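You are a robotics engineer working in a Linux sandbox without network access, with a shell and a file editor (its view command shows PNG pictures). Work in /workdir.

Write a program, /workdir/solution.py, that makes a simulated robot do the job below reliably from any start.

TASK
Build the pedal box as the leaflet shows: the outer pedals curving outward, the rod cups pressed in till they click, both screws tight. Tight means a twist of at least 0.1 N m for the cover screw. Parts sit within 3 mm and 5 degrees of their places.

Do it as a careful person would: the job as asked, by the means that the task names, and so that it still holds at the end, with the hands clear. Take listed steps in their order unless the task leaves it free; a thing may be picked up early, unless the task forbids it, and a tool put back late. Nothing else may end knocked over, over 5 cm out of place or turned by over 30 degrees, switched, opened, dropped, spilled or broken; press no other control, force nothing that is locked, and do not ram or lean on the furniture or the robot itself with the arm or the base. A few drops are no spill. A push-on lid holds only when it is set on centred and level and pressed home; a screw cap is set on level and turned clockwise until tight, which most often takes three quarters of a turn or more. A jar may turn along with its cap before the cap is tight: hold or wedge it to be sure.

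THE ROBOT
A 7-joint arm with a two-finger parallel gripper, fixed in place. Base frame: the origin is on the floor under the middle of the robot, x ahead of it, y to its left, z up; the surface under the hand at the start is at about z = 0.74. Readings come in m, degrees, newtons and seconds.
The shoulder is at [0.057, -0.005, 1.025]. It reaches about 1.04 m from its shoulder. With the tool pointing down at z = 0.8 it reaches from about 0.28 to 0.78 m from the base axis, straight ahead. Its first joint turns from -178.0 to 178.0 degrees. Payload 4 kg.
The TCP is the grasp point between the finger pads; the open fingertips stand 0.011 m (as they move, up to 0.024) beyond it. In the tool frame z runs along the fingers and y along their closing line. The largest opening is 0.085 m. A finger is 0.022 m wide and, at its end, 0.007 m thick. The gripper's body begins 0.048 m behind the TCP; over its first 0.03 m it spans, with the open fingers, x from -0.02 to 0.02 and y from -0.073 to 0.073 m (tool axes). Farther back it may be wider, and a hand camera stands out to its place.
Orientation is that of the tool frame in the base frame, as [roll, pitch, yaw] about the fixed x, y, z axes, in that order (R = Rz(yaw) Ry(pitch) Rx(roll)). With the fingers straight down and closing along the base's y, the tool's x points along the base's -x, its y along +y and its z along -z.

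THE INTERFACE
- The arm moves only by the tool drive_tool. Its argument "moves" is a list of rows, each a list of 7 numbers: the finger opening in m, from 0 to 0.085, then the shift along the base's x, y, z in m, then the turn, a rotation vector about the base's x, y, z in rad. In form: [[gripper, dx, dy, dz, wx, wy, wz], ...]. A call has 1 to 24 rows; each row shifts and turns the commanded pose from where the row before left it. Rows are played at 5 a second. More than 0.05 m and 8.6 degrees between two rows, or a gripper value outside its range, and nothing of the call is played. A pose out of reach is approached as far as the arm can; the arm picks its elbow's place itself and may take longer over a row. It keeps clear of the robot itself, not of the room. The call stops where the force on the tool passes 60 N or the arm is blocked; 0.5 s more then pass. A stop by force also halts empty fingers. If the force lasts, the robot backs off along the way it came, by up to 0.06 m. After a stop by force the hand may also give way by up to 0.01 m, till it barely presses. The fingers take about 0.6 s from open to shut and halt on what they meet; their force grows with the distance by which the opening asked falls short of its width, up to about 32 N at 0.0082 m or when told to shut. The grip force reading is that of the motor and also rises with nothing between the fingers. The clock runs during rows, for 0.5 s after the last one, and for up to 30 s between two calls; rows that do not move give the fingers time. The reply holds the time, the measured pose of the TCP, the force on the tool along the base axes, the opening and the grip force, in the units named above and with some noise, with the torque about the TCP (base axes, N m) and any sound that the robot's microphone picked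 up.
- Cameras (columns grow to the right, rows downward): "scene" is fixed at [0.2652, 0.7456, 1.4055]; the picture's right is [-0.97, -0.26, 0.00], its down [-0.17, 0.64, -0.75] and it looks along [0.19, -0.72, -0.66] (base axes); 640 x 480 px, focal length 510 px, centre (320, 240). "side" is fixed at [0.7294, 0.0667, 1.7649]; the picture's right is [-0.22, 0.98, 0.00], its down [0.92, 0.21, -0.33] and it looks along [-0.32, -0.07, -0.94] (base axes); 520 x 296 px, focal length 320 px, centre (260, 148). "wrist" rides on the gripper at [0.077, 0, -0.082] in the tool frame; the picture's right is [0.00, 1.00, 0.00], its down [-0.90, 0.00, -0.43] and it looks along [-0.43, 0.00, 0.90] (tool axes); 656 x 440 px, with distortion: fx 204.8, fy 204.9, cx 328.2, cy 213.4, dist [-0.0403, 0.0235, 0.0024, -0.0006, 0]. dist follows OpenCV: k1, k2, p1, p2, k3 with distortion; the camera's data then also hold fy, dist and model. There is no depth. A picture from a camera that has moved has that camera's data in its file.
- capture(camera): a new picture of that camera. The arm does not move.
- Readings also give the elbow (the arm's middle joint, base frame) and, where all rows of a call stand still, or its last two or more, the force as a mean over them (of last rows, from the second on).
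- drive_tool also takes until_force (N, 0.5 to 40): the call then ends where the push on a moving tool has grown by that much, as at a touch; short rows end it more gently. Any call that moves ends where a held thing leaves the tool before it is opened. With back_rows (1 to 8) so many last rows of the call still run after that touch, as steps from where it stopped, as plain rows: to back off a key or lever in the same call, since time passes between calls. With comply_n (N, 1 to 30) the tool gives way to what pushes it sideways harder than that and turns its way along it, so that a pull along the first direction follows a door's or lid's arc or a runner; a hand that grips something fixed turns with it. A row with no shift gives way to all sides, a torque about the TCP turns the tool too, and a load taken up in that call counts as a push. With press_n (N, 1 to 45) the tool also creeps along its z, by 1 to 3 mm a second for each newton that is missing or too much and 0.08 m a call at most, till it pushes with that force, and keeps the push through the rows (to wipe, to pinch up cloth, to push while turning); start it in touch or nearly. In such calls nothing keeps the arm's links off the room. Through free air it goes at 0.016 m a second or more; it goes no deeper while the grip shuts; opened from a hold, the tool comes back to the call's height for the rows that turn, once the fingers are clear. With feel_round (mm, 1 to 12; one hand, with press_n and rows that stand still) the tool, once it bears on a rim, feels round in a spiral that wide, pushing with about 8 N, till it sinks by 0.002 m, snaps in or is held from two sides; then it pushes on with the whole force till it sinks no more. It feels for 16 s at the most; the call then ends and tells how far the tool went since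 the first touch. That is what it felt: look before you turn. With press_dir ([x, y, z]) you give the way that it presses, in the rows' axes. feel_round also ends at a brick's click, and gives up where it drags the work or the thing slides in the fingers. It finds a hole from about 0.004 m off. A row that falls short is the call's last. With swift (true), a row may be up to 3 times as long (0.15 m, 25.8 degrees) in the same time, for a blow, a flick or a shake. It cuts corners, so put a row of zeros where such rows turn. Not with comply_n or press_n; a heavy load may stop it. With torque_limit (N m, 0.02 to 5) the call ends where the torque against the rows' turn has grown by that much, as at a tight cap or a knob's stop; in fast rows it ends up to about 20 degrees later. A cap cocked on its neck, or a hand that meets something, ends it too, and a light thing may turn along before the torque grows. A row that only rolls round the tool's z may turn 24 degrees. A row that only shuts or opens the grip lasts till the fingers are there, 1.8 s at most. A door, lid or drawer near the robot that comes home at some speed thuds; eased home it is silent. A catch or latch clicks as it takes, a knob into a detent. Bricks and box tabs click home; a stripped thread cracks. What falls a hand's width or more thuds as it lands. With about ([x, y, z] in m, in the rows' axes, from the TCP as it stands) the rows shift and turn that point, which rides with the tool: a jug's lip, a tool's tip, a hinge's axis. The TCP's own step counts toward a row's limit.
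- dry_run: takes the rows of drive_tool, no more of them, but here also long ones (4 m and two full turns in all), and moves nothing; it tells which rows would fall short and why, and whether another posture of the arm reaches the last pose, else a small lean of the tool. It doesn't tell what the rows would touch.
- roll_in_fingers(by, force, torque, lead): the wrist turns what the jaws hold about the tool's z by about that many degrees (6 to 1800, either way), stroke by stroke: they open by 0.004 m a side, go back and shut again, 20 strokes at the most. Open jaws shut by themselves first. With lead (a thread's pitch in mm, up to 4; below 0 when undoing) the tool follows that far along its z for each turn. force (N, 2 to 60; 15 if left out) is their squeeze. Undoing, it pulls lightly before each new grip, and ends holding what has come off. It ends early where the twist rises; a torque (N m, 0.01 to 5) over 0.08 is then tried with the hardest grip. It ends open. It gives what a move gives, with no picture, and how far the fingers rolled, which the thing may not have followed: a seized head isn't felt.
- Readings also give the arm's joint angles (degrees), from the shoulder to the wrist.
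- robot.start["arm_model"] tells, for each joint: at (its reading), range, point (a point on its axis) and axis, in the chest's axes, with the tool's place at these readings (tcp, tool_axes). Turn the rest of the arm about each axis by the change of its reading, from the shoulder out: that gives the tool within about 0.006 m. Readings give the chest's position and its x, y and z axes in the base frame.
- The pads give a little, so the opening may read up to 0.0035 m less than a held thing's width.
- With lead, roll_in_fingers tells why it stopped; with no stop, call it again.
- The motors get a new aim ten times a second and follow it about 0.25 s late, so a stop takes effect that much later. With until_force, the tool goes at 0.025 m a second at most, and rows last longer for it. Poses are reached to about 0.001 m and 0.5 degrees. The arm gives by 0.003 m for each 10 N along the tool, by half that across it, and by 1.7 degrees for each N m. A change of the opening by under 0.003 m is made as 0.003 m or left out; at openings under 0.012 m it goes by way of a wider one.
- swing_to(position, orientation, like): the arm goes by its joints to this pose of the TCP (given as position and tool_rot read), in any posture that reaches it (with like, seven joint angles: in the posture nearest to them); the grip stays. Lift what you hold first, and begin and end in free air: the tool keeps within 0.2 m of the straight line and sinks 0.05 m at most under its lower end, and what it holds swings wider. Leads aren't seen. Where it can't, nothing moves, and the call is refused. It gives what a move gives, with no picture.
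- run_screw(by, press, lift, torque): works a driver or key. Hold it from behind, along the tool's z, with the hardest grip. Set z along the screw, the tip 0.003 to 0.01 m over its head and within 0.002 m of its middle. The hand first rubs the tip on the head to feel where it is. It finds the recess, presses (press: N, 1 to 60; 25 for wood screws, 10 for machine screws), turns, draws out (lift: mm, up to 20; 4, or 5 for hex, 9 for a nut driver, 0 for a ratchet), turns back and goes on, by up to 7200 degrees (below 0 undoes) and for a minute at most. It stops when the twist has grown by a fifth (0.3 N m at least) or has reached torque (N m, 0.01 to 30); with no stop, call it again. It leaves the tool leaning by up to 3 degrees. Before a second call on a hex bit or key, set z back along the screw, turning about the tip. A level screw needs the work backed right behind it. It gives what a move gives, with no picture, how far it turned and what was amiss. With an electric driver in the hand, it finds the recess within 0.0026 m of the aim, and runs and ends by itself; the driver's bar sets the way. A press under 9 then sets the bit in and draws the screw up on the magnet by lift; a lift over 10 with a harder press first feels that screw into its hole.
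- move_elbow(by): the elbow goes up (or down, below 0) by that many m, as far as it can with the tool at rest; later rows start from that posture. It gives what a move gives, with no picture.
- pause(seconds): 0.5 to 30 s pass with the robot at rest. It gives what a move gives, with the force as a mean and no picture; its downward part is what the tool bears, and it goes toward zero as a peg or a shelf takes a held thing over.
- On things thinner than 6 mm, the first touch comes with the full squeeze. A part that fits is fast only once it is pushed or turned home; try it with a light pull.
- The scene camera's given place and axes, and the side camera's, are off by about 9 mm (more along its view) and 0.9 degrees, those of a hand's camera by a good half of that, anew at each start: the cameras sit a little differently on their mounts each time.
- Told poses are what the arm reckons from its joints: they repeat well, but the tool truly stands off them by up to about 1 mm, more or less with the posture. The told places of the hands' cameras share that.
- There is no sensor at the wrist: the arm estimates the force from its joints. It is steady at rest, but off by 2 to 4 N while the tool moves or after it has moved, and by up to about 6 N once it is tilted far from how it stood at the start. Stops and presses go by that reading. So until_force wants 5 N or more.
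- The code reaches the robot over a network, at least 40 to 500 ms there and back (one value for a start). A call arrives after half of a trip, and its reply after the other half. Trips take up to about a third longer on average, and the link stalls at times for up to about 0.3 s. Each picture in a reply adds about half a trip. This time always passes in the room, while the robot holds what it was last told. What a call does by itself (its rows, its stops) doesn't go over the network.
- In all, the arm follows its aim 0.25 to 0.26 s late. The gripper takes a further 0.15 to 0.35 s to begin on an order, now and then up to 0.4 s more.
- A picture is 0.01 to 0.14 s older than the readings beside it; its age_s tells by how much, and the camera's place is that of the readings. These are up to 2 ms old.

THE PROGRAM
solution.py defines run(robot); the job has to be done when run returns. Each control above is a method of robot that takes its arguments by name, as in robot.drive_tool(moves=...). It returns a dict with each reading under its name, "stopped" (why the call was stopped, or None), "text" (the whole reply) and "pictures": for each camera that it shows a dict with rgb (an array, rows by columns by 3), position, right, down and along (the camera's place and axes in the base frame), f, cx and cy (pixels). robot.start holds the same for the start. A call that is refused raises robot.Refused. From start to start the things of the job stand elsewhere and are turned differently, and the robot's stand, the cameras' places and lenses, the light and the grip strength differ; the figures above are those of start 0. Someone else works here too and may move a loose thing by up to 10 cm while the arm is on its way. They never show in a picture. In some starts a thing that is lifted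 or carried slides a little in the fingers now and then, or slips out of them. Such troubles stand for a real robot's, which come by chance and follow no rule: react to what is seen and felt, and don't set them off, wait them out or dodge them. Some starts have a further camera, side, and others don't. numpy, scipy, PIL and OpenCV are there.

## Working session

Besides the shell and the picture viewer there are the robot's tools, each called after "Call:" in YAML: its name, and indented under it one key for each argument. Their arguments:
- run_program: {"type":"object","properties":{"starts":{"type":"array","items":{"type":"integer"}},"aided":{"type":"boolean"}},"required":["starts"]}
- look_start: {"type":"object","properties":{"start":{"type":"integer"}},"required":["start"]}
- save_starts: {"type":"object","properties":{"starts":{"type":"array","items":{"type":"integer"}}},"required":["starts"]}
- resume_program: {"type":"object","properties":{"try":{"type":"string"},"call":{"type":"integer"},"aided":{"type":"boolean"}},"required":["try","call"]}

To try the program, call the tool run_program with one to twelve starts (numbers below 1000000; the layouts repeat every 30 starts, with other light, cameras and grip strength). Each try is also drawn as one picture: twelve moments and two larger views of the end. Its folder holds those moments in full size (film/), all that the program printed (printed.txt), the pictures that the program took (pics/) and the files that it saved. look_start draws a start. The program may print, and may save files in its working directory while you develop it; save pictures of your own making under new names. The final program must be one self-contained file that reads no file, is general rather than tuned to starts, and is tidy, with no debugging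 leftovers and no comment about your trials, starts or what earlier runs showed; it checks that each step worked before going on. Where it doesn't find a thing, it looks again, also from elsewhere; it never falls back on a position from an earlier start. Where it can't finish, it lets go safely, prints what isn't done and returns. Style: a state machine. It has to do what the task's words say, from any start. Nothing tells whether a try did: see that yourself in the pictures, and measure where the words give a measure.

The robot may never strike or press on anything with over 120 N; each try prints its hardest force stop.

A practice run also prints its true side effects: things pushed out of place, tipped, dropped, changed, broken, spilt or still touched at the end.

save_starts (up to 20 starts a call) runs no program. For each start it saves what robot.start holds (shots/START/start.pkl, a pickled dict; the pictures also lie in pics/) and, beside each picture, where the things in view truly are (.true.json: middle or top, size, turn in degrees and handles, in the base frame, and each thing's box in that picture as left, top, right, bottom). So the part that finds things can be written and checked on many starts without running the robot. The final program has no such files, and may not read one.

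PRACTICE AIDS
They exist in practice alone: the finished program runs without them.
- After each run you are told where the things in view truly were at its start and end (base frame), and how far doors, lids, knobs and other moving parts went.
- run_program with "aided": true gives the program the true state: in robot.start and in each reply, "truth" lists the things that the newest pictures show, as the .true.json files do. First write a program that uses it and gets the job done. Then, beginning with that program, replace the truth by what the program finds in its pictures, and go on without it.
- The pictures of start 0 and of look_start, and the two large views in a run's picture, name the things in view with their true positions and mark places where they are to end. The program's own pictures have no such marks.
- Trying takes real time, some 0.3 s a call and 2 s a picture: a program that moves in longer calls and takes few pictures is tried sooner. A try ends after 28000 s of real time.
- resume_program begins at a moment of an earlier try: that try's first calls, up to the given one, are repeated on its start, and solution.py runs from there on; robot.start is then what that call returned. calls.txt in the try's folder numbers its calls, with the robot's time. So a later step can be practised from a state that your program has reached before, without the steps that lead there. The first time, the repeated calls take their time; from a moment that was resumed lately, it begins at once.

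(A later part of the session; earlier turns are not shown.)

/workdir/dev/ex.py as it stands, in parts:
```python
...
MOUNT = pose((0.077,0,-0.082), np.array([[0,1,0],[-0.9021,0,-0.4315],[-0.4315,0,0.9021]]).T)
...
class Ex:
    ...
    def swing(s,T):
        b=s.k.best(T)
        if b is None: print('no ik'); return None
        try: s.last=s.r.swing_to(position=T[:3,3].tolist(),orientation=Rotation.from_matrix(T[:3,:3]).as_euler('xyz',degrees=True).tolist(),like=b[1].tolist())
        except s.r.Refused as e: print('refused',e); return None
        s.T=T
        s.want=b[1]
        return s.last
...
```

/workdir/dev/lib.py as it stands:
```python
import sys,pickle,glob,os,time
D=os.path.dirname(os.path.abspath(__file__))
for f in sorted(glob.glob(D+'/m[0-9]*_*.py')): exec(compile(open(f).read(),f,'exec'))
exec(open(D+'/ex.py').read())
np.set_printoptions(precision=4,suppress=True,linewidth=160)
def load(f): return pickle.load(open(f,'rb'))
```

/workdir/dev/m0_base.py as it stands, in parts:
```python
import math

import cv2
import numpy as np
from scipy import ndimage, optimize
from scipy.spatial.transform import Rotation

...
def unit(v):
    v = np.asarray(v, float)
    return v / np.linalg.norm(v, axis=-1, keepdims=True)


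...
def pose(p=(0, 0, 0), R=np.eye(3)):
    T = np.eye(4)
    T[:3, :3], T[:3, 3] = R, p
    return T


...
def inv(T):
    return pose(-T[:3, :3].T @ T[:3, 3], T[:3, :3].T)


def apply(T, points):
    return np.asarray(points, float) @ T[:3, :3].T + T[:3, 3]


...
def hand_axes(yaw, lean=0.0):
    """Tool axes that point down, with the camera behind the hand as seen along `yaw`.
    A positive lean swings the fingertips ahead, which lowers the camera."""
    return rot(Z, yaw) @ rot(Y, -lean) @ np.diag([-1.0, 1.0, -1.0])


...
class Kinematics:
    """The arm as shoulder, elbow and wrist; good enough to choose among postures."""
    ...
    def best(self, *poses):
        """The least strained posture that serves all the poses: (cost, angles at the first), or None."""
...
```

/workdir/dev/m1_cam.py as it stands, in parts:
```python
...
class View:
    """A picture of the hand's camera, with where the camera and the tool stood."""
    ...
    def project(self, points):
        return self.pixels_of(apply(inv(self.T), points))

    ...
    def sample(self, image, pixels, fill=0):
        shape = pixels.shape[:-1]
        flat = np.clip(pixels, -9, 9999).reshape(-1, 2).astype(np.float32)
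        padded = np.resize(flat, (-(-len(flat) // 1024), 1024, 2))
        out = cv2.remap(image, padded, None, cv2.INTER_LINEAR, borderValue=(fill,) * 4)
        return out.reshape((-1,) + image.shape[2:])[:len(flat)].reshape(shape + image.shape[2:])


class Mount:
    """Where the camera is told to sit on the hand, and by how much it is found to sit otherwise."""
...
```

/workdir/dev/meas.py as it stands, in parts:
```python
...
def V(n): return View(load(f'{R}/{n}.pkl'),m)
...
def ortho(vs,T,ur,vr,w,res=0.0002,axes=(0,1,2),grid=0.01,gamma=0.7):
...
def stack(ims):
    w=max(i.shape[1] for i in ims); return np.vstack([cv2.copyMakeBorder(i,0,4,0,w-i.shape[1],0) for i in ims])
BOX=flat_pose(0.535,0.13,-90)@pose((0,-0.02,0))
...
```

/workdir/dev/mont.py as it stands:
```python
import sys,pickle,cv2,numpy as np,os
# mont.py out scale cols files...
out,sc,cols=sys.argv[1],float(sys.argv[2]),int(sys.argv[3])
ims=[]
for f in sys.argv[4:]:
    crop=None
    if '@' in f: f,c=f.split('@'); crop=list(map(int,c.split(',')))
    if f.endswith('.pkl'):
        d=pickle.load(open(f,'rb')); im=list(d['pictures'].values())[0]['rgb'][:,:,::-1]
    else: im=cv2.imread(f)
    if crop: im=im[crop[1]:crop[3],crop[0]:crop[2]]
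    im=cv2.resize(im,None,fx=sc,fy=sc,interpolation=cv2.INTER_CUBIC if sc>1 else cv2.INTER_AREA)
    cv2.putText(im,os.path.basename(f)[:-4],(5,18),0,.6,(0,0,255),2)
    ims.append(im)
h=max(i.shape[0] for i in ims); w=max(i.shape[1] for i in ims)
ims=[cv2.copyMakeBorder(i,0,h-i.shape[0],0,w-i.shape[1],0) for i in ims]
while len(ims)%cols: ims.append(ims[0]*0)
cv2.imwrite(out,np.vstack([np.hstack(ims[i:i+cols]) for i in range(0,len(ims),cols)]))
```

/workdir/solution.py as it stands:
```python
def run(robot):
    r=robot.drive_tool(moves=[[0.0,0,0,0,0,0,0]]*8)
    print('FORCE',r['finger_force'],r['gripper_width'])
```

View /workdir/tmp/a.png

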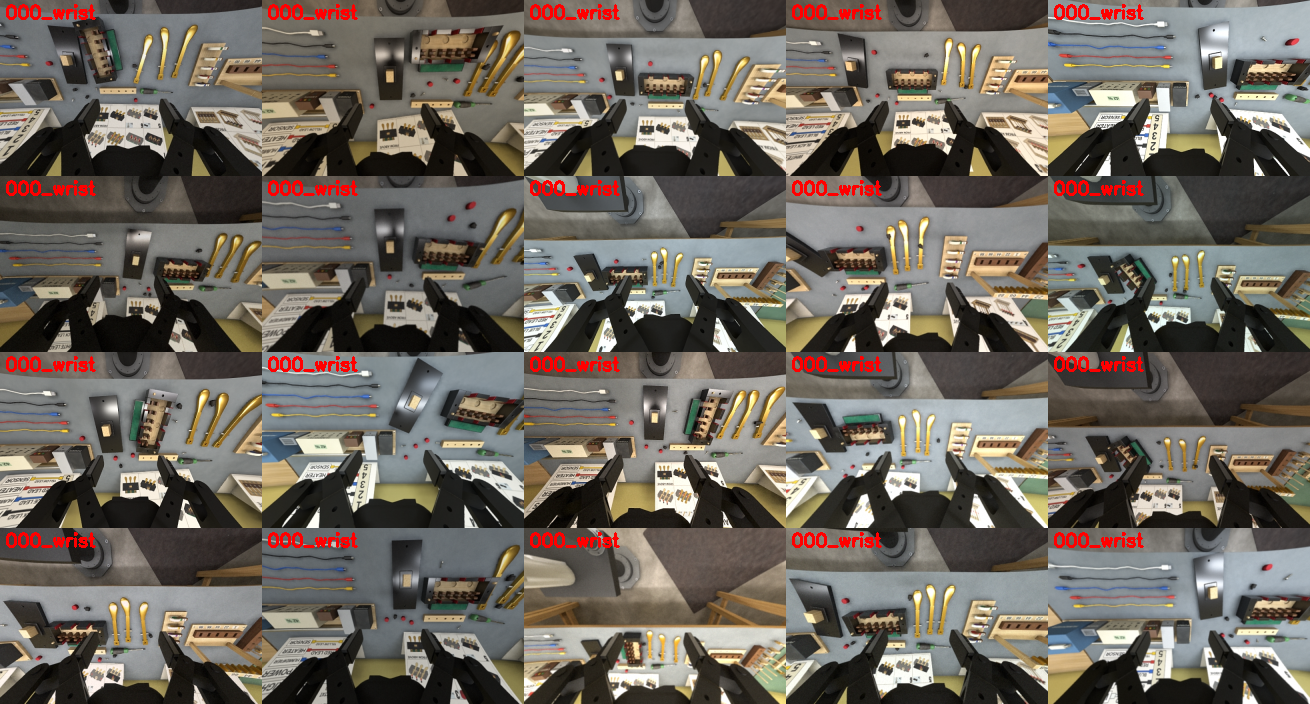

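```bash
cd /workdir; ls runs/015_start21/pics | head -4; cat > dev/c1.py <<'EOF'
SURVEY=[(0.50,0.32,1.00,270,25),(0.52,-0.03,1.02,270,0),(0.44,-0.2,1.02,180,-10),(0.44,0.03,1.02,180,-10),(0.44,0.26,1.02,180,-10),(0.44,0.48,1.02,190,-10),
 (0.66,0.46,1.03,190,-20),(0.70,0.24,1.03,180,-20),(0.72,0.02,1.03,180,-20),(0.70,-0.2,1.03,170,-20),(0.52,-0.14,1.0,90,30),(0.52,0.2,1.02,90,0),(0.52,0.08,1.03,150,-45)]
def run(robot):
    a=Ex(robot); out=[]; truth={}
    for i,(x,y,z,yaw,lean) in enumerate(SURVEY):
        R=hand_axes(yaw,lean); T=pose(np.array([x,y,z])-R@MOUNT[:3,3],R)
        if a.swing(T) is None: continue
        a.last=robot.pause(seconds=0.5)
        r=robot.capture(camera='wrist'); r['arm']={k:v for k,v in a.last.items() if k not in('truth','pictures')}; out.append(r)
    pickle.dump((robot.start,out),open('survey.pkl','wb'))
EOF
cat dev/m0_base.py dev/ex.py dev/c1.py > solution.py; cd dev; python - <<'EOF'
from lib import *
exec(open('c1.py').read())
s=load('../shots/0/start.pkl'); k=Kinematics(s)
for x,y,z,yaw,lean in SURVEY:
    R=hand_axes(yaw,lean); T=pose(np.array([x,y,z])-R@MOUNT[:3,3],R); b=k.best(T)
    print(T[:3,3],None if b is None else (round(b[0],2),np.round(b[1])))
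EOF
```

```text
311_wrist.json
311_wrist.png
312_wrist.json
312_wrist.png
[0.5    0.2156 0.9582] (0.0, array([38., 39., -0., 72., 19., 85., 47.]))
[ 0.52  -0.107  0.938] (0.0, array([-13.,  28.,  -0.,  91.,   0.,  62., 103.]))
[ 0.3784 -0.2     0.9259] (0.0, array([-37.,  13.,   0., 118.,  -9.,  42.,  43.]))
[0.3784 0.03   0.9259] (0.32, array([  6.,   5.,   0., 128.,   2.,  37.,  -8.]))
[0.3784 0.26   0.9259] (0.0, array([ 45.,  17.,   0., 111.,  10.,  45., -51.]))
[0.3793 0.4693 0.9259] (0.0, array([ 60.,  36.,   0.,  79.,   9.,  58., -54.]))
[0.6164 0.4523 0.9266] (0.0, array([ 44.,  50.,  -0.,  55.,  13.,  59., -39.]))
[0.6557 0.24   0.9266] (0.0, array([ 26.,  39.,  -0.,  77.,  12.,  47., -33.]))
[0.6757 0.02   0.9266] (0.0, array([ 2., 34., -0., 85.,  1., 40., -3.]))
[ 0.6564 -0.1923  0.9266] (0.0, array([-19.,  36.,  -0.,  83.,  -5.,  42.,  13.]))
[ 0.52   -0.0323  0.9675] (0.0, array([-22.,  31.,  -0.,  87., -29.,  76., -57.]))
[0.52  0.277 0.938] (0.0, array([  31.,   36.,   -0.,   77.,    0.,   68., -121.]))
[0.5231 0.0782 0.9176] (0.15, array([  34.,   24.,    0.,  125.,   82.,   40., -135.]))
```

Call:
run_program:
  starts: [0,1,2,4,9,12,13,14,23,28]
  aided: true

```text
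start 0: the program ran to its end; ended at 61 s after 39 calls; force stops 0; side effects: none; picture: runs/020_start0/film.png
truly, at the start (base frame, m): pedal box middle [0.407, -0.022, 0.772], turned 10.0 degrees; felt buffer middle [0.68, 0.134, 0.749], turned 57.0 degrees; soft pedal middle [0.409, 0.36, 0.748], turned -96.0 degrees; felt buffer middle [0.451, -0.312, 0.749], turned 162.0 degrees; sostenuto pedal middle [0.444, 0.162, 0.747], turned -104.0 degrees; felt buffer middle [0.759, -0.179, 0.749], turned -19.0 degrees; sustain pedal middle [0.419, 0.261, 0.748], turned -90.0 degrees; pedal box cover middle [0.431, -0.194, 0.768], turned -3.0 degrees; rod cup middle [0.654, -0.164, 0.749], turned 139.0 degrees; rod cup middle [0.466, 0.126, 0.749], turned 89.0 degrees; rod cup middle [0.604, -0.224, 0.749], turned 102.0 degrees; cover screw middle [0.684, -0.268, 0.744], turned 22.0 degrees; cover screw middle [0.605, -0.098, 0.744], turned -63.0 degrees; parts block middle [0.608, 0.03, 0.751], turned -90.0 degrees; cross screwdriver middle [0.618, 0.26, 0.755], turned 85.0 degrees; leaflet middle [0.812, 0.073, 0.873], turned -91.0 degrees
truly, at the end (base frame, m): pedal box middle [0.407, -0.022, 0.772], turned 10.0 degrees; felt buffer middle [0.68, 0.134, 0.749], turned 57.0 degrees; soft pedal middle [0.409, 0.36, 0.748], turned -96.0 degrees; felt buffer middle [0.451, -0.312, 0.749], turned 162.0 degrees; sostenuto pedal middle [0.444, 0.162, 0.747], turned -104.0 degrees; felt buffer middle [0.759, -0.179, 0.749], turned -19.0 degrees; sustain pedal middle [0.419, 0.261, 0.748], turned -90.0 degrees; pedal box cover middle [0.431, -0.194, 0.768], turned -3.0 degrees; rod cup middle [0.654, -0.164, 0.749], turned 139.0 degrees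; rod cup middle [0.466, 0.126, 0.749], turned 89.0 degrees; rod cup middle [0.604, -0.224, 0.749], turned 102.0 degrees; cover screw middle [0.684, -0.268, 0.744], turned 22.0 degrees; cover screw middle [0.605, -0.098, 0.744], turned -63.0 degrees; parts block middle [0.608, 0.03, 0.751], turned -90.0 degrees; cross screwdriver middle [0.618, 0.26, 0.755], turned 85.0 degrees; leaflet middle [0.812, 0.073, 0.873], turned -91.0 degrees

start 1: the program ran to its end; ended at 63 s after 39 calls; force stops 0; side effects: none; picture: runs/020_start1/film.png
truly, at the start (base frame, m): pedal box middle [0.465, 0.126, 0.772], turned -88.0 degrees; felt buffer middle [0.599, 0.103, 0.749], turned 32.0 degrees; soft pedal middle [0.541, 0.426, 0.748], turned -90.0 degrees; felt buffer middle [0.726, -0.176, 0.749], turned -176.0 degrees; sostenuto pedal middle [0.541, 0.302, 0.747], turned -90.0 degrees; felt buffer middle [0.583, 0.223, 0.749], turned -160.0 degrees; sustain pedal middle [0.519, 0.361, 0.748], turned -90.0 degrees; pedal box cover middle [0.55, -0.079, 0.768], turned 1.0 degrees; rod cup middle [0.662, 0.029, 0.749], turned -53.0 degrees; rod cup middle [0.572, 0.488, 0.749], turned -149.0 degrees; rod cup middle [0.514, 0.31, 0.763], turned 159.0 degrees; cover screw middle [0.576, 0.171, 0.744], turned -170.0 degrees; cover screw middle [0.657, 0.078, 0.744], turned -41.0 degrees; red plug middle [0.52, -0.323, 0.747], turned 0.0 degrees; black plug middle [0.442, -0.311, 0.747], turned 0.0 degrees; yellow plug middle [0.559, -0.329, 0.747], turned 0.0 degrees
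truly, at the end (base frame, m): pedal box middle [0.465, 0.126, 0.772], turned -88.0 degrees; felt buffer middle [0.599, 0.103, 0.749], turned 32.0 degrees; soft pedal middle [0.541, 0.426, 0.748], turned -90.0 degrees; felt buffer middle [0.726, -0.176, 0.749], turned -176.0 degrees; sostenuto pedal middle [0.541, 0.302, 0.747], turned -90.0 degrees; felt buffer middle [0.583, 0.223, 0.749], turned -160.0 degrees; sustain pedal middle [0.519, 0.361, 0.748], turned -90.0 degrees; pedal box cover middle [0.55, -0.079, 0.768], turned 1.0 degrees; rod cup middle [0.662, 0.029, 0.749], turned -53.0 degrees; rod cup middle [0.572, 0.488, 0.749], turned -149.0 degrees; rod cup middle [0.514, 0.31, 0.763], turned 159.0 degrees; cover screw middle [0.576, 0.171, 0.744], turned -170.0 degrees; cover screw middle [0.657, 0.078, 0.744], turned -41.0 degrees; parts block middle [0.708, 0.13, 0.751], turned -90.0 degrees; cross screwdriver middle [0.712, 0.355, 0.755], turned 90.0 degrees; leaflet middle [0.889, 0.068, 0.873], turned -79.0 degrees

start 2: the program ran to its end; ended at 66 s after 39 calls; force stops 0; side effects: none; picture: runs/020_start2/film.png
truly, at the start (base frame, m): pedal box middle [0.583, 0.066, 0.772], turned -91.0 degrees; felt buffer middle [0.461, -0.007, 0.749], turned 38.0 degrees; soft pedal middle [0.546, 0.427, 0.748], turned -93.0 degrees; felt buffer middle [0.656, -0.253, 0.749], turned -144.0 degrees; sostenuto pedal middle [0.541, 0.252, 0.747], turned -90.0 degrees; felt buffer middle [0.547, -0.268, 0.749], turned -76.0 degrees; sustain pedal middle [0.519, 0.311, 0.748], turned -90.0 degrees; pedal box cover middle [0.508, -0.15, 0.768], turned -2.0 degrees; rod cup middle [0.57, 0.286, 0.749], turned 105.0 degrees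; rod cup middle [0.704, -0.124, 0.749], turned -101.0 degrees; rod cup middle [0.684, 0.244, 0.752], turned -3.0 degrees; cover screw middle [0.715, -0.07, 0.744], turned 167.0 degrees; cover screw middle [0.761, 0.164, 0.744], turned 169.0 degrees; parts block middle [0.708, 0.08, 0.751], turned -90.0 degrees
truly, at the end (base frame, m): pedal box middle [0.583, 0.066, 0.772], turned -91.0 degrees; felt buffer middle [0.461, -0.007, 0.749], turned 38.0 degrees; soft pedal middle [0.546, 0.427, 0.748], turned -93.0 degrees; felt buffer middle [0.656, -0.253, 0.749], turned -144.0 degrees; sostenuto pedal middle [0.541, 0.252, 0.747], turned -90.0 degrees; felt buffer middle [0.547, -0.268, 0.749], turned -76.0 degrees; sustain pedal middle [0.519, 0.311, 0.748], turned -90.0 degrees; pedal box cover middle [0.508, -0.15, 0.768], turned -2.0 degrees; rod cup middle [0.57, 0.286, 0.749], turned 105.0 degrees; rod cup middle [0.704, -0.124, 0.749], turned -101.0 degrees; rod cup middle [0.684, 0.244, 0.752], turned -3.0 degrees; cover screw middle [0.715, -0.07, 0.744], turned 167.0 degrees; cover screw middle [0.761, 0.164, 0.744], turned 169.0 degrees; parts block middle [0.708, 0.08, 0.751], turned -90.0 degrees; cross screwdriver middle [0.741, 0.324, 0.755], turned 84.0 degrees; leaflet middle [0.908, 0.118, 0.873], turned -90.0 degrees

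start 4: the program ran to its end; ended at 64 s after 39 calls; force stops 0; side effects: none; picture: runs/020_start4/film.png
truly, at the start (base frame, m): pedal box middle [0.542, 0.16, 0.772], turned -89.0 degrees; felt buffer middle [0.409, 0.213, 0.749], turned -93.0 degrees; soft pedal middle [0.476, 0.511, 0.748], turned -75.0 degrees; felt buffer middle [0.687, 0.01, 0.749], turned -166.0 degrees; sostenuto pedal middle [0.472, 0.346, 0.747], turned -88.0 degrees; felt buffer middle [0.657, -0.052, 0.749], turned 97.0 degrees; sustain pedal middle [0.469, 0.411, 0.748], turned -90.0 degrees; pedal box cover middle [0.483, -0.07, 0.768], turned 12.0 degrees; rod cup middle [0.61, 0.383, 0.752], turned -88.0 degrees; rod cup middle [0.675, -0.031, 0.749], turned -34.0 degrees; rod cup middle [0.669, -0.126, 0.749], turned -56.0 degrees; cover screw middle [0.396, 0.113, 0.744], turned 127.0 degrees; cover screw middle [0.722, 0.104, 0.744], turned -2.0 degrees; red plug middle [0.47, -0.273, 0.747], turned 0.0 degrees; yellow plug middle [0.509, -0.279, 0.747], turned 0.0 degrees; blue plug middle [0.431, -0.301, 0.747], turned 0.0 degrees
truly, at the end (base frame, m): pedal box middle [0.542, 0.16, 0.772], turned -89.0 degrees; felt buffer middle [0.409, 0.213, 0.749], turned -93.0 degrees; soft pedal middle [0.476, 0.511, 0.748], turned -75.0 degrees; felt buffer middle [0.687, 0.01, 0.749], turned -166.0 degrees; sostenuto pedal middle [0.472, 0.346, 0.747], turned -88.0 degrees; felt buffer middle [0.657, -0.052, 0.749], turned 97.0 degrees; sustain pedal middle [0.469, 0.411, 0.748], turned -90.0 degrees; pedal box cover middle [0.483, -0.07, 0.768], turned 12.0 degrees; rod cup middle [0.61, 0.383, 0.752], turned -88.0 degrees; rod cup middle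 [0.675, -0.031, 0.749], turned -34.0 degrees; rod cup middle [0.669, -0.126, 0.749], turned -56.0 degrees; cover screw middle [0.396, 0.113, 0.744], turned 127.0 degrees; cover screw middle [0.722, 0.104, 0.744], turned -2.0 degrees; parts block middle [0.658, 0.18, 0.751], turned -90.0 degrees; leaflet middle [0.864, 0.18, 0.873], turned -95.0 degrees; red plug middle [0.47, -0.273, 0.747], turned 0.0 degrees

start 9: the program ran to its end; ended at 62 s after 39 calls; force stops 0; side effects: none; picture: runs/020_start9/film.png
truly, at the start (base frame, m): pedal box middle [0.523, 0.081, 0.772], turned 24.0 degrees; felt buffer middle [0.768, 0.19, 0.749], turned 110.0 degrees; soft pedal middle [0.495, 0.449, 0.748], turned -79.0 degrees; felt buffer middle [0.757, -0.181, 0.749], turned -38.0 degrees; sostenuto pedal middle [0.527, 0.296, 0.747], turned -92.0 degrees; felt buffer middle [0.462, -0.231, 0.749], turned -90.0 degrees; sustain pedal middle [0.519, 0.361, 0.748], turned -90.0 degrees; pedal box cover middle [0.537, -0.109, 0.768], turned 2.0 degrees; rod cup middle [0.642, 0.238, 0.749], turned 150.0 degrees; rod cup middle [0.641, 0.358, 0.763], turned -108.0 degrees; rod cup middle [0.527, 0.269, 0.749], turned -12.0 degrees; hammer head middle [0.482, 0.589, 0.778], turned -180.0 degrees; hammer head middle [0.526, 0.589, 0.778], turned -180.0 degrees
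truly, at the end (base frame, m): pedal box middle [0.523, 0.081, 0.772], turned 24.0 degrees; felt buffer middle [0.768, 0.19, 0.749], turned 110.0 degrees; soft pedal middle [0.495, 0.449, 0.748], turned -79.0 degrees; felt buffer middle [0.757, -0.181, 0.749], turned -38.0 degrees; sostenuto pedal middle [0.527, 0.296, 0.747], turned -92.0 degrees; felt buffer middle [0.462, -0.231, 0.749], turned -90.0 degrees; sustain pedal middle [0.519, 0.361, 0.748], turned -90.0 degrees; pedal box cover middle [0.537, -0.109, 0.768], turned 2.0 degrees; rod cup middle [0.642, 0.238, 0.749], turned 150.0 degrees; rod cup middle [0.641, 0.358, 0.763], turned -108.0 degrees; rod cup middle [0.527, 0.269, 0.749], turned -12.0 degrees; cover screw middle [0.737, -0.07, 0.744], turned 18.0 degrees; cover screw middle [0.786, -0.094, 0.744], turned 127.0 degrees; parts block middle [0.708, 0.13, 0.751], turned -90.0 degrees; cross screwdriver middle [0.705, 0.381, 0.755], turned 79.0 degrees; leaflet middle [0.91, 0.19, 0.873], turned -94.0 degrees

start 12: the program ran to its end; ended at 62 s after 39 calls; force stops 0; side effects: none; picture: runs/020_start12/film.png
truly, at the start (base frame, m): pedal box middle [0.475, 0.187, 0.772], turned 176.0 degrees; felt buffer middle [0.648, -0.104, 0.749], turned 76.0 degrees; soft pedal middle [0.463, 0.509, 0.748], turned -75.0 degrees; felt buffer middle [0.498, -0.177, 0.749], turned 158.0 degrees; sostenuto pedal middle [0.468, 0.337, 0.747], turned -97.0 degrees; felt buffer middle [0.68, -0.016, 0.749], turned -70.0 degrees; sustain pedal middle [0.469, 0.411, 0.748], turned -90.0 degrees; pedal box cover middle [0.464, -0.054, 0.768], turned -2.0 degrees; rod cup middle [0.695, 0.142, 0.749], turned -50.0 degrees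; rod cup middle [0.493, 0.492, 0.753], turned -78.0 degrees; rod cup middle [0.651, 0.007, 0.749], turned -43.0 degrees; cover screw middle [0.44, 0.049, 0.744], turned -147.0 degrees; cover screw middle [0.695, 0.284, 0.744], turned -15.0 degrees; black plug middle [0.392, -0.261, 0.747], turned 0.0 degrees; red plug middle [0.47, -0.273, 0.747], turned 0.0 degrees; yellow plug middle [0.509, -0.279, 0.747], turned 0.0 degrees
truly, at the end (base frame, m): pedal box middle [0.475, 0.187, 0.772], turned 176.0 degrees; felt buffer middle [0.648, -0.104, 0.749], turned 76.0 degrees; soft pedal middle [0.463, 0.509, 0.748], turned -75.0 degrees; felt buffer middle [0.498, -0.177, 0.749], turned 158.0 degrees; sostenuto pedal middle [0.468, 0.337, 0.747], turned -97.0 degrees; felt buffer middle [0.68, -0.016, 0.749], turned -70.0 degrees; sustain pedal middle [0.469, 0.411, 0.748], turned -90.0 degrees; pedal box cover middle [0.464, -0.054, 0.768], turned -2.0 degrees; rod cup middle [0.695, 0.142, 0.749], turned -50.0 degrees; rod cup middle [0.493, 0.492, 0.753], turned -78.0 degrees; rod cup middle [0.651, 0.007, 0.749], turned -43.0 degrees; cover screw middle [0.44, 0.049, 0.744], turned -147.0 degrees; cover screw middle [0.695, 0.284, 0.744], turned -15.0 degrees; parts block middle [0.646, 0.142, 0.751], turned -90.0 degrees; leaflet middle [0.87, 0.161, 0.873], turned -90.0 degrees; red plug middle [0.47, -0.273, 0.747], turned 0.0 degrees

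start 13: the program ran to its end; ended at 61 s after 39 calls; force stops 0; side effects: none; picture: runs/020_start13/film.png
truly, at the start (base frame, m): pedal box middle [0.391, 0.05, 0.772], turned 94.0 degrees; felt buffer middle [0.658, 0.217, 0.749], turned -11.0 degrees; soft pedal middle [0.441, 0.375, 0.748], turned -90.0 degrees; felt buffer middle [0.742, -0.198, 0.749], turned -161.0 degrees; sostenuto pedal middle [0.445, 0.233, 0.747], turned -92.0 degrees; felt buffer middle [0.658, -0.119, 0.749], turned -60.0 degrees; sustain pedal middle [0.419, 0.311, 0.748], turned -90.0 degrees; pedal box cover middle [0.403, -0.171, 0.768], turned 0.0 degrees; rod cup middle [0.553, 0.009, 0.749], turned 147.0 degrees; rod cup middle [0.46, 0.431, 0.749], turned -178.0 degrees; rod cup middle [0.615, 0.133, 0.749], turned 137.0 degrees; cover screw middle [0.697, -0.202, 0.744], turned 2.0 degrees; cover screw middle [0.353, -0.271, 0.744], turned -119.0 degrees; hammer head middle [0.382, 0.538, 0.778], turned -180.0 degrees; hammer head middle [0.426, 0.538, 0.778], turned -180.0 degrees; hammer head middle [0.47, 0.538, 0.778], turned 180.0 degrees
truly, at the end (base frame, m): pedal box middle [0.391, 0.05, 0.772], turned 94.0 degrees; felt buffer middle [0.658, 0.217, 0.749], turned -11.0 degrees; soft pedal middle [0.441, 0.375, 0.748], turned -90.0 degrees; felt buffer middle [0.742, -0.198, 0.749], turned -161.0 degrees; sostenuto pedal middle [0.445, 0.233, 0.747], turned -92.0 degrees; felt buffer middle [0.658, -0.119, 0.749], turned -60.0 degrees; sustain pedal middle [0.419, 0.311, 0.748], turned -90.0 degrees; pedal box cover middle [0.403, -0.171, 0.768], turned 0.0 degrees; rod cup middle [0.553, 0.009, 0.749], turned 147.0 degrees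; rod cup middle [0.46, 0.431, 0.749], turned -178.0 degrees; rod cup middle [0.615, 0.133, 0.749], turned 137.0 degrees; cover screw middle [0.697, -0.202, 0.744], turned 2.0 degrees; cover screw middle [0.353, -0.271, 0.744], turned -119.0 degrees; parts block middle [0.652, 0.062, 0.751], turned -89.0 degrees; cross screwdriver middle [0.612, 0.305, 0.755], turned 90.0 degrees; leaflet middle [0.806, 0.113, 0.873], turned -95.0 degrees

start 14: the program ran to its end; ended at 67 s after 39 calls; force stops 0; side effects: none; picture: runs/020_start14/film.png
truly, at the start (base frame, m): pedal box middle [0.529, 0.081, 0.772], turned 23.0 degrees; felt buffer middle [0.766, -0.033, 0.749], turned 11.0 degrees; soft pedal middle [0.522, 0.472, 0.748], turned -95.0 degrees; felt buffer middle [0.763, -0.101, 0.749], turned -53.0 degrees; sostenuto pedal middle [0.531, 0.294, 0.747], turned -87.0 degrees; felt buffer middle [0.714, -0.134, 0.749], turned 2.0 degrees; sustain pedal middle [0.543, 0.383, 0.748], turned -87.0 degrees; pedal box cover middle [0.532, -0.105, 0.768], turned 0.0 degrees; rod cup middle [0.607, 0.463, 0.763], turned -32.0 degrees; rod cup middle [0.621, 0.236, 0.749], turned 145.0 degrees; rod cup middle [0.441, 0.237, 0.749], turned -105.0 degrees; cover screw middle [0.581, 0.235, 0.744], turned -102.0 degrees; cover screw middle [0.779, 0.098, 0.744], turned -71.0 degrees; hammer head middle [0.482, 0.589, 0.778], turned -180.0 degrees
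truly, at the end (base frame, m): pedal box middle [0.529, 0.081, 0.772], turned 23.0 degrees; felt buffer middle [0.766, -0.033, 0.749], turned 11.0 degrees; soft pedal middle [0.522, 0.472, 0.748], turned -95.0 degrees; felt buffer middle [0.763, -0.101, 0.749], turned -53.0 degrees; sostenuto pedal middle [0.531, 0.294, 0.747], turned -87.0 degrees; felt buffer middle [0.714, -0.134, 0.749], turned 2.0 degrees; sustain pedal middle [0.543, 0.383, 0.748], turned -87.0 degrees; pedal box cover middle [0.532, -0.105, 0.768], turned 0.0 degrees; rod cup middle [0.607, 0.463, 0.763], turned -32.0 degrees; rod cup middle [0.621, 0.236, 0.749], turned 145.0 degrees; rod cup middle [0.441, 0.237, 0.749], turned -105.0 degrees; cover screw middle [0.581, 0.235, 0.744], turned -102.0 degrees; cover screw middle [0.779, 0.098, 0.744], turned -71.0 degrees; parts block middle [0.708, 0.13, 0.751], turned -90.0 degrees; cross screwdriver middle [0.763, 0.363, 0.755], turned 81.0 degrees; leaflet middle [0.912, 0.168, 0.873], turned -90.0 degrees

start 23: the program ran to its end; ended at 63 s after 39 calls; force stops 0; side effects: none; picture: runs/020_start23/film.png
truly, at the start (base frame, m): pedal box middle [0.536, 0.175, 0.772], turned -91.0 degrees; felt buffer middle [0.806, -0.019, 0.749], turned 102.0 degrees; soft pedal middle [0.453, 0.509, 0.748], turned -109.0 degrees; felt buffer middle [0.488, 0.002, 0.749], turned 78.0 degrees; sostenuto pedal middle [0.491, 0.352, 0.747], turned -90.0 degrees; felt buffer middle [0.713, -0.129, 0.749], turned 49.0 degrees; sustain pedal middle [0.469, 0.411, 0.748], turned -90.0 degrees; pedal box cover middle [0.381, 0.085, 0.768], turned -89.0 degrees; rod cup middle [0.616, -0.038, 0.749], turned -154.0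 degrees; rod cup middle [0.718, 0.306, 0.749], turned 29.0 degrees; rod cup middle [0.43, 0.492, 0.753], turned -135.0 degrees; cover screw middle [0.418, -0.123, 0.744], turned 176.0 degrees; cover screw middle [0.566, -0.069, 0.744], turned -137.0 degrees; hammer head middle [0.432, 0.638, 0.778], turned -180.0 degrees; parts block middle [0.658, 0.18, 0.751], turned -90.0 degrees; hammer head middle [0.476, 0.638, 0.778], turned -180.0 degrees
truly, at the end (base frame, m): pedal box middle [0.536, 0.175, 0.772], turned -91.0 degrees; felt buffer middle [0.806, -0.019, 0.749], turned 102.0 degrees; soft pedal middle [0.453, 0.509, 0.748], turned -109.0 degrees; felt buffer middle [0.488, 0.002, 0.749], turned 78.0 degrees; sostenuto pedal middle [0.491, 0.352, 0.747], turned -90.0 degrees; felt buffer middle [0.713, -0.129, 0.749], turned 49.0 degrees; sustain pedal middle [0.469, 0.411, 0.748], turned -90.0 degrees; pedal box cover middle [0.381, 0.085, 0.768], turned -89.0 degrees; rod cup middle [0.616, -0.038, 0.749], turned -154.0 degrees; rod cup middle [0.718, 0.306, 0.749], turned 29.0 degrees; rod cup middle [0.43, 0.492, 0.753], turned -135.0 degrees; cover screw middle [0.418, -0.123, 0.744], turned 176.0 degrees; cover screw middle [0.566, -0.069, 0.744], turned -137.0 degrees; parts block middle [0.658, 0.18, 0.751], turned -90.0 degrees; leaflet middle [0.873, 0.239, 0.873], turned -90.0 degrees; red plug middle [0.47, -0.273, 0.747], turned 0.0 degrees

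start 28: the program ran to its end; ended at 60 s after 39 calls; force stops 0; side effects: none; picture: runs/020_start28/film.png
truly, at the start (base frame, m): pedal box middle [0.611, 0.141, 0.772], turned -90.0 degrees; felt buffer middle [0.504, -0.212, 0.749], turned -2.0 degrees; soft pedal middle [0.592, 0.44, 0.748], turned -92.0 degrees; felt buffer middle [0.504, 0.002, 0.749], turned 126.0 degrees; sostenuto pedal middle [0.49, 0.195, 0.747], turned -3.0 degrees; felt buffer middle [0.824, 0.052, 0.749], turned 35.0 degrees; sustain pedal middle [0.569, 0.361, 0.748], turned -90.0 degrees; pedal box cover middle [0.603, -0.097, 0.768], turned -1.0 degrees; rod cup middle [0.556, 0.445, 0.763], turned 14.0 degrees; rod cup middle [0.53, 0.334, 0.749], turned -113.0 degrees; rod cup middle [0.818, -0.092, 0.749], turned 41.0 degrees; cover screw middle [0.82, 0.011, 0.744], turned 29.0 degrees; cover screw middle [0.709, 0.295, 0.744], turned -107.0 degrees; parts block middle [0.758, 0.13, 0.751], turned -90.0 degrees
truly, at the end (base frame, m): pedal box middle [0.611, 0.141, 0.772], turned -90.0 degrees; felt buffer middle [0.504, -0.212, 0.749], turned -2.0 degrees; soft pedal middle [0.592, 0.44, 0.748], turned -92.0 degrees; felt buffer middle [0.504, 0.002, 0.749], turned 126.0 degrees; sostenuto pedal middle [0.49, 0.195, 0.747], turned -3.0 degrees; felt buffer middle [0.824, 0.052, 0.749], turned 35.0 degrees; sustain pedal middle [0.569, 0.361, 0.748], turned -90.0 degrees; pedal box cover middle [0.603, -0.097, 0.768], turned -1.0 degrees; rod cup middle [0.556, 0.445, 0.763], turned 14.0 degrees; rod cup middle [0.53, 0.334, 0.749], turned -113.0 degrees; rod cup middle [0.818, -0.092, 0.749], turned 41.0 degrees; cover screw middle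 [0.82, 0.011, 0.744], turned 29.0 degrees; cover screw middle [0.709, 0.295, 0.744], turned -107.0 degrees; parts block middle [0.758, 0.13, 0.751], turned -90.0 degrees; black plug middle [0.492, -0.311, 0.747], turned 0.0 degrees; cross screwdriver middle [0.789, 0.389, 0.755], turned 87.0 degrees
```

```bash
cd /workdir
cat runs/020_start1/pics/*001*.json runs/020_start1/pics/003*.json 2>/dev/null| head -c 900; ls runs/020_start1/pics | head -5; python dev/mont.py tmp/a.png 0.5 4 runs/020_start1/pics/*wrist.png
```

```text
000_scene.json
000_scene.png
000_side.json
000_side.png
000_wrist.json
```

View /workdir/tmp/a.png

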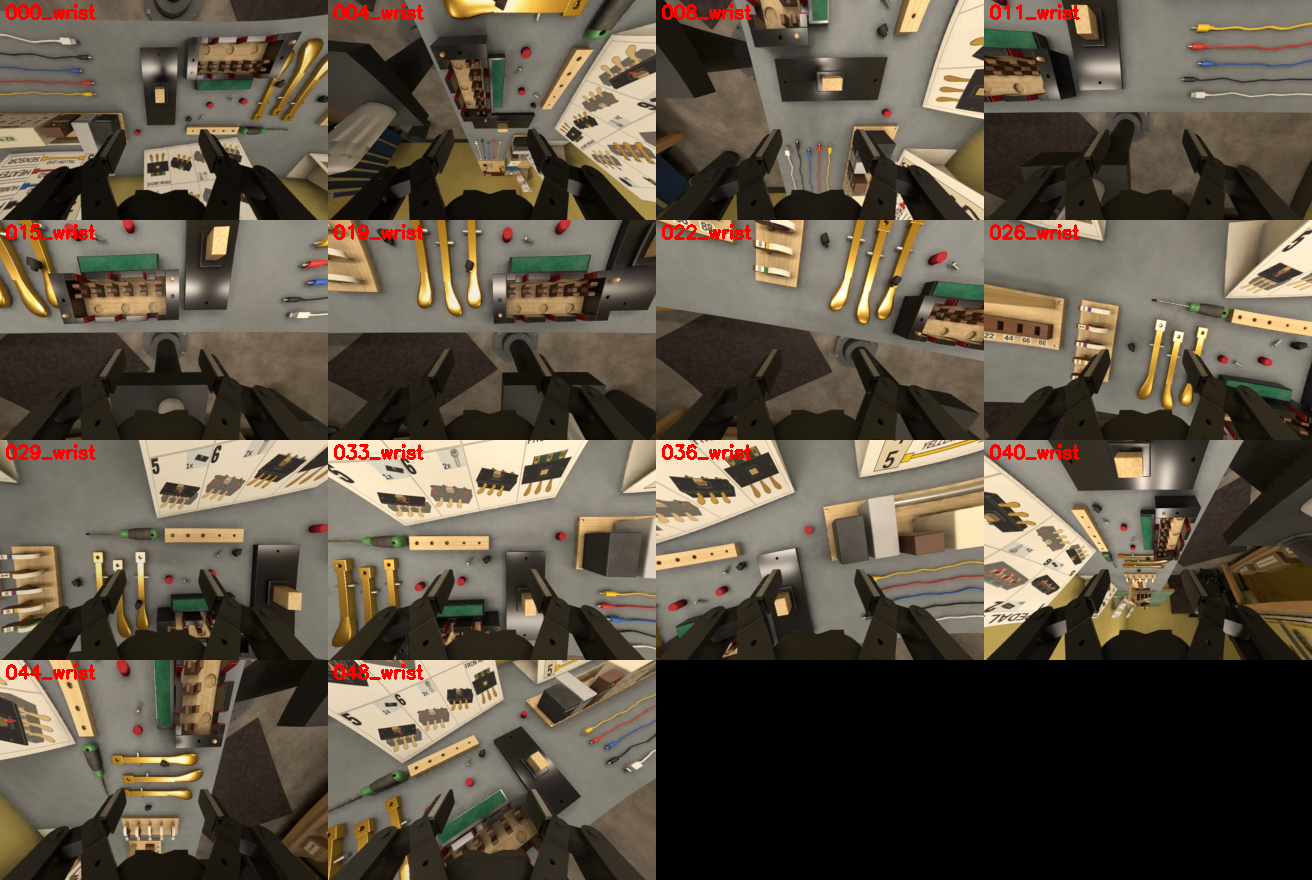

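```bash
cd /workdir/dev; python - <<'EOF'
from meas import *
vs=[V(f'box{i}') for i in (0,1,2,4,5,6,8,9)]
a=ortho(vs,BOX,(-0.02,0.14),(-0.06,0.1),0.055,res=0.00025)
b=ortho(vs,BOX,(-0.02,0.14),(-0.06,0.1),0.022,res=0.00025)
c=np.hstack([cv2.resize(V(n).rgb[:330,100:556,::-1],(640,463)) for n in ('box1','box8')])
cv2.imwrite('../tmp/a.png',stack([np.hstack([a,b]),c]))
EOF
```

```text
(no output)
```

View /workdir/tmp/a.png

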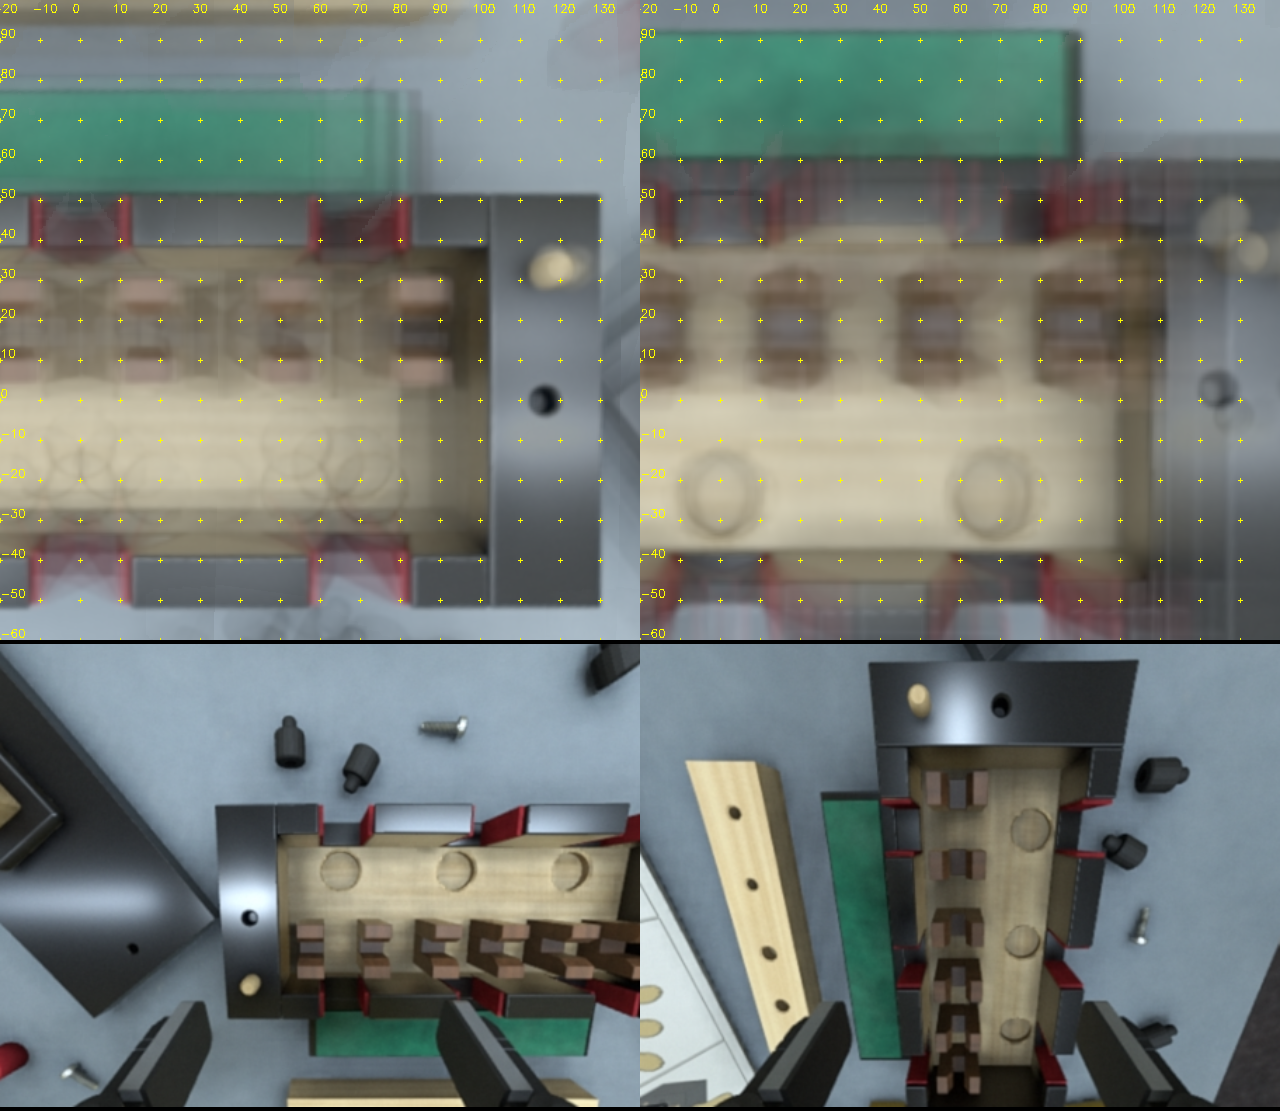

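```bash
cd /workdir/dev; cat > m2_shapes.py <<'EOF'


# ---------------------------------------------------------------- shapes of the parts and of the hand

# Colours as multiples of the table's colour.
TONES = {"table": (1.0, 1.0, 1.0), "black": (0.3, 0.28, 0.28), "red": (0.9, 0.2, 0.22), "gold": (1.4, 0.95, 0.35),
         "wood": (1.3, 1.0, 0.7), "brown": (0.65, 0.42, 0.32), "green": (0.35, 0.75, 0.55),
         "lime": (0.7, 1.0, 0.55), "grey": (0.55, 0.5, 0.47), "steel": (1.1, 1.0, 0.85)}
COLOURS = list(TONES)


class Solid:
    """A convex body of one colour, given by its corners in millimetres."""

    def __init__(self, corners, colour):
        corners = np.asarray(corners, float).reshape(-1, 3) / 1000
        hull = ConvexHull(corners)
        self.colour = COLOURS.index(colour)
        self.corners = corners[hull.vertices]
        self.planes = np.unique(hull.equations.round(6), axis=0)
        self.middle = self.corners.mean(axis=0)
        self.radius = np.linalg.norm(self.corners - self.middle, axis=1).max()
        self.triangles = corners[hull.simplices]
        normals = hull.equations[:, :3]
        self.edges = [(*corners[np.intersect1d(hull.simplices[i], hull.simplices[j])], normals[i], normals[j])
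                      for i, row in enumerate(hull.neighbors) for j in row
                      if j > i and normals[i] @ normals[j] < 0.9999]


class Shape:
    """A rigid body made of solids."""

    def __init__(self, *solids):
        self.solids = solids
        self.corners = np.concatenate([solid.corners for solid in solids])
        self.middle = (self.corners.min(axis=0) + self.corners.max(axis=0)) / 2
        self.radius = np.linalg.norm(self.corners - self.middle, axis=1).max()

    @cached_property
    def edge_points(self):
        """Points along the edges: their places, directions, the normals of both faces, and their lengths."""
        rows = []
        for a, b, first, second in (edge for solid in self.solids for edge in solid.edges):
            length = np.linalg.norm(b - a)
            count = math.ceil(length / min(0.003, self.radius / 12))
            rows += [(*(a + (b - a) * (k + 0.5) / count), *unit(b - a), *first, *second, length / count)
                     for k in range(count)]
        return np.split(np.array(rows), [3, 6, 9, 12], axis=1)

    def cloud(self, spacing):
        """Points spread over the surface; `spacing` gives their distance for a place."""
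        points = [self.corners]
        for a, b, c in (triangle for solid in self.solids for triangle in solid.triangles):
            step = min(map(spacing, (a, b, c)))
            n = math.ceil(max(np.linalg.norm([b - a, c - a, c - b], axis=1)) / step)
            u, v = np.array([(i, j) for i in range(n + 1) for j in range(n + 1 - i)]).T / n
            spread = a + np.outer(u, b - a) + np.outer(v, c - a)
            points.append(spread[np.unique(np.floor(spread / step), axis=0, return_index=True)[1]])
        return np.concatenate(points)

    def cast(self, T, eye, rays, depth, colour):
        """Note in `depth` and `colour` where the unit rays from `eye` meet this shape sooner."""
        eye, rays = apply(inv(T), eye), rays @ T[:3, :3]
        for solid in self.solids:
            offset = solid.middle - eye
            near = np.flatnonzero((rays @ offset) ** 2 >= offset @ offset - solid.radius ** 2)
            slope = solid.planes[:, :3] @ rays[near].T + 1e-12
            t = -(solid.planes @ [*eye, 1])[:, None] / slope
            enter = np.where(slope < 0, t, 0).max(axis=0)
            met = (enter < np.where(slope > 0, t, np.inf).min(axis=0)) & (enter < depth[near])
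            depth[near[met]], colour[near[met]] = enter[met], solid.colour


def block(xs, ys, zs, colour):
    return Solid([(x, y, z) for x in xs for y in ys for z in zs], colour)


def lathe(profile, colour, x=0.0, y=0.0):
    """A round body about z, from pairs of height and radius."""
    return Solid([(x + r * math.cos(a), y + r * math.sin(a), z)
                  for z, r in profile for a in np.arange(20) * math.pi / 10], colour)


LANES = (-70, 0, 70)


def box_shape():
    """Origin under the middle of the body; +y points to the green shelf."""
    solids = [block((-130, 130), (-51.6, 51.6), (0, 13.4), "black"), block((-102, 102), (-38.6, 38.6), (13, 13.5), "wood"),
              block((-90, 90), (51.6, 92), (0, 19), "black"), block((-87, 87), (60.5, 92), (19, 23), "green")]
    for s in (-1, 1):
        solids += [block((s * 102.4, s * 130), (-51.6, 51.6), (13, 55), "black"),
                   block((s * 102.2, s * 102.4), (-38.6, 38.6), (13, 55), "wood"),
                   lathe(((55, 4), (63, 4), (65, 2.8)), "wood", s * 116, s * 33)]
        for xs in ((-102.4, -83), (-57, -13), (13, 57), (83, 102.4)):
            solids += [block(xs, (s * 38.8, s * 51.6), (13, 55), "black"), block(xs, (s * 38.6, s * 38.8), (13, 55), "wood")]
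        for x in LANES:
            solids += [block((x + s * 10, x + s * 13), (t * 38.6, t * 51.6), (20, 55), "red") for t in (-1, 1)]
            solids += [block((x + s * 11, x + s * 24), ys, (13.5, z), "brown")
                       for ys, z in (((4.5, 11.5), 49), ((11.5, 23.5), 32), ((23.5, 30.5), 49))]
    return Shape(*solids)


def pedal_shape(bend):
    """Origin under the pin; +y points to the rear, and the foot curves toward `bend` times +x."""
    def section(y, half, shift):
        return [(bend * shift + s * (half - inset), y, z) for s in (-1, 1) for inset, z in ((2, 0), (0, 3), (0, 10), (2, 14))]

    foot = [(-83, 8.9, 0), (-100, 10, 1), (-120, 14, 4), (-140, 17.5, 9), (-152, 16, 13), (-160, 10, 15), (-163, 3, 16)]
    pin = lathe(((-21, 3), (21, 3)), "steel").corners * 1000
    return Shape(block((-8.9, 8.9), (-83, 43), (0, 14), "gold"), block((-13, 13), (43, 73), (0, 15), "gold"),
                 Solid(pin[:, [2, 1, 0]] + (0, 0, 7), "steel"),
                 *(Solid(section(*a) + section(*b), "gold") for a, b in zip(foot, foot[1:])))


def fingertip(opening):
    """How far the fingertips stand beyond the TCP."""
    return math.sqrt(0.0575 ** 2 - (opening / 2 - 0.0057) ** 2) - 0.033


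@lru_cache(maxsize=None)
def hand_shape(opening_mm):
    face, tip = opening_mm / 2, 1000 * fingertip(opening_mm / 1000)
    elbow = 65 + (opening_mm - 30) * 0.18

    def plate(half, side, outline):
        return Solid([(x, side * y, z) for x in (-half, half) for y, z in outline], "black")

    solids = [block((-20, 20), (-42, 42), (-105, -51), "black"), lathe(((-150, 38), (-100, 38)), "black"),
              lathe(((-310, 47), (-150, 47)), "black"), block((-55, -31), (-16, 16), (-122, -86), "black"),
              block((65, 100), (-14, 14), (-118, -86), "black"), block((37, 84), (-45, 45), (-172, -148), "black")]
    for side in (-1, 1):
        solids += [plate(11, side, ((face, tip), (face + 7.5, tip), (face + 13.5, tip - 7), (face + 13.5, tip - 38), (face, tip - 38))),
                   plate(14, side, ((face + 2, tip - 38), (face + 13.5, tip - 36), (face + 32, tip - 47), (elbow, -75),
                                    (elbow - 10, -85), (30, -80))),
                   plate(19.5, side, ((face + 1, tip - 46), (face + 13, tip - 46), (22, -64), (6, -60)))]
    return Shape(*solids)


BOX = box_shape()
COVER = Shape(block((-134, 134), (-55, 55), (0, 15), "black"), block((-36, 36), (-25, 25), (15, 19), "black"),
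              block((-22, 22), (-14.5, 14.5), (19, 56), "wood"))
FELT = Shape(lathe(((0, 11), (18, 11)), "red"))
CUP = Shape(lathe(((0, 8), (1, 9), (14.5, 9), (15.5, 8)), "black"), lathe(((-8.5, 3.4), (-7.5, 4.2), (0, 4.2)), "black"))
SCREW = Shape(lathe(((0, 5.25), (2.5, 5.25), (4.5, 3.2)), "steel"), lathe(((-20, 1.5), (-18, 2.5), (0, 2.5)), "steel"))
DRIVER = Shape(lathe(((0, 0.6), (6, 3), (12, 3)), "black"), lathe(((12, 3), (102, 3)), "steel"),
               lathe(((102, 8), (106, 11.5), (120, 11.5)), "lime"), lathe(((120, 11), (140, 15), (160, 16.5), (182, 16)), "grey"),
               lathe(((182, 16), (192, 15.5), (200, 11), (204, 4)), "lime"))
EOF
python - <<'EOF'
s=open('m0_base.py').read()
s=s.replace("import math\n","import math\nfrom functools import cached_property, lru_cache\n").replace("from scipy.spatial.transform","from scipy.spatial import ConvexHull\nfrom scipy.spatial.transform")
open('m0_base.py','w').write(s)
EOF
cat > t.py <<'EOF'
from lib import *
for st in (0,1,2,4,9,12,13,14,23,28):
    s,rs=load(f'../runs/020_start{st}/survey.pkl'); m=Mount(); V=[View(r,m) for r in rs]
    out=[]
    G=np.stack(np.meshgrid(np.arange(.35,.75,.004),np.arange(-.25,.5,.004),[.74]),-1).reshape(-1,3)
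    for v in V:
        px=v.project(G); ok=(px>0).all(1)&(px[:,0]<655)&(px[:,1]<270); c=v.sample(v.rgb,px[ok]).astype(float)
        med=np.median(c,0)
        for _ in range(4): med=np.median(c[np.abs(c/med-1).max(1)<.2],0)
        out.append(med)
    out=np.array(out); print(st,np.median(out,0),out[:,1].astype(int),np.round((out[:,2]/out[:,0]).std(),3))
print(rs[0]['pictures']['wrist'].keys(), rs[0]['pictures']['wrist']['along'], rs[0]['pictures']['wrist']['position'])
EOF
python t.py
```

```text
0 [107. 111. 114.] [102  96  92 124 118 120  99 108 116 114 116 111 110] 0.005
1 [130. 126. 115.] [116 134 128 135 126 124 131 115 131 125 133 126 125] 0.005
2 [146. 150. 151.] [157 152 150 164 170 173 134 135 132 144 155 150 134] 0.006
4 [150. 160. 164.] [147 153 167 167 155 155 160 152 168 161 182 168 152] 0.003
9 [133. 149. 151.] [106 149 150 152 158 151 147 146 128 135 151 150 140] 0.021
12 [151. 149. 144.] [140 141 144 134 159 173 163 144 149 174 170 162 145] 0.004
13 [131. 139. 143.] [146 135 166 171 178 172 139 131 120 123 132 143 131] 0.005
14 [131. 131. 131.] [112 112 138 140 132 127 118 131 100 131 135 149 120] 0.004
23 [142. 145. 147.] [138 154 167 169 150 148 132 120 126 169 142 145 137] 0.006
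28 [160. 165. 161.] [114 163 180 165 183 176 168 159 157 174 176 153 155] 0.044
dict_keys(['position', 'right', 'down', 'along', 'f', 'cx', 'cy', 'fy', 'dist', 'model', 'age_s', 'rgb']) [ 0.0019 -0.7719 -0.6357] [0.4999 0.3195 0.9988]
```

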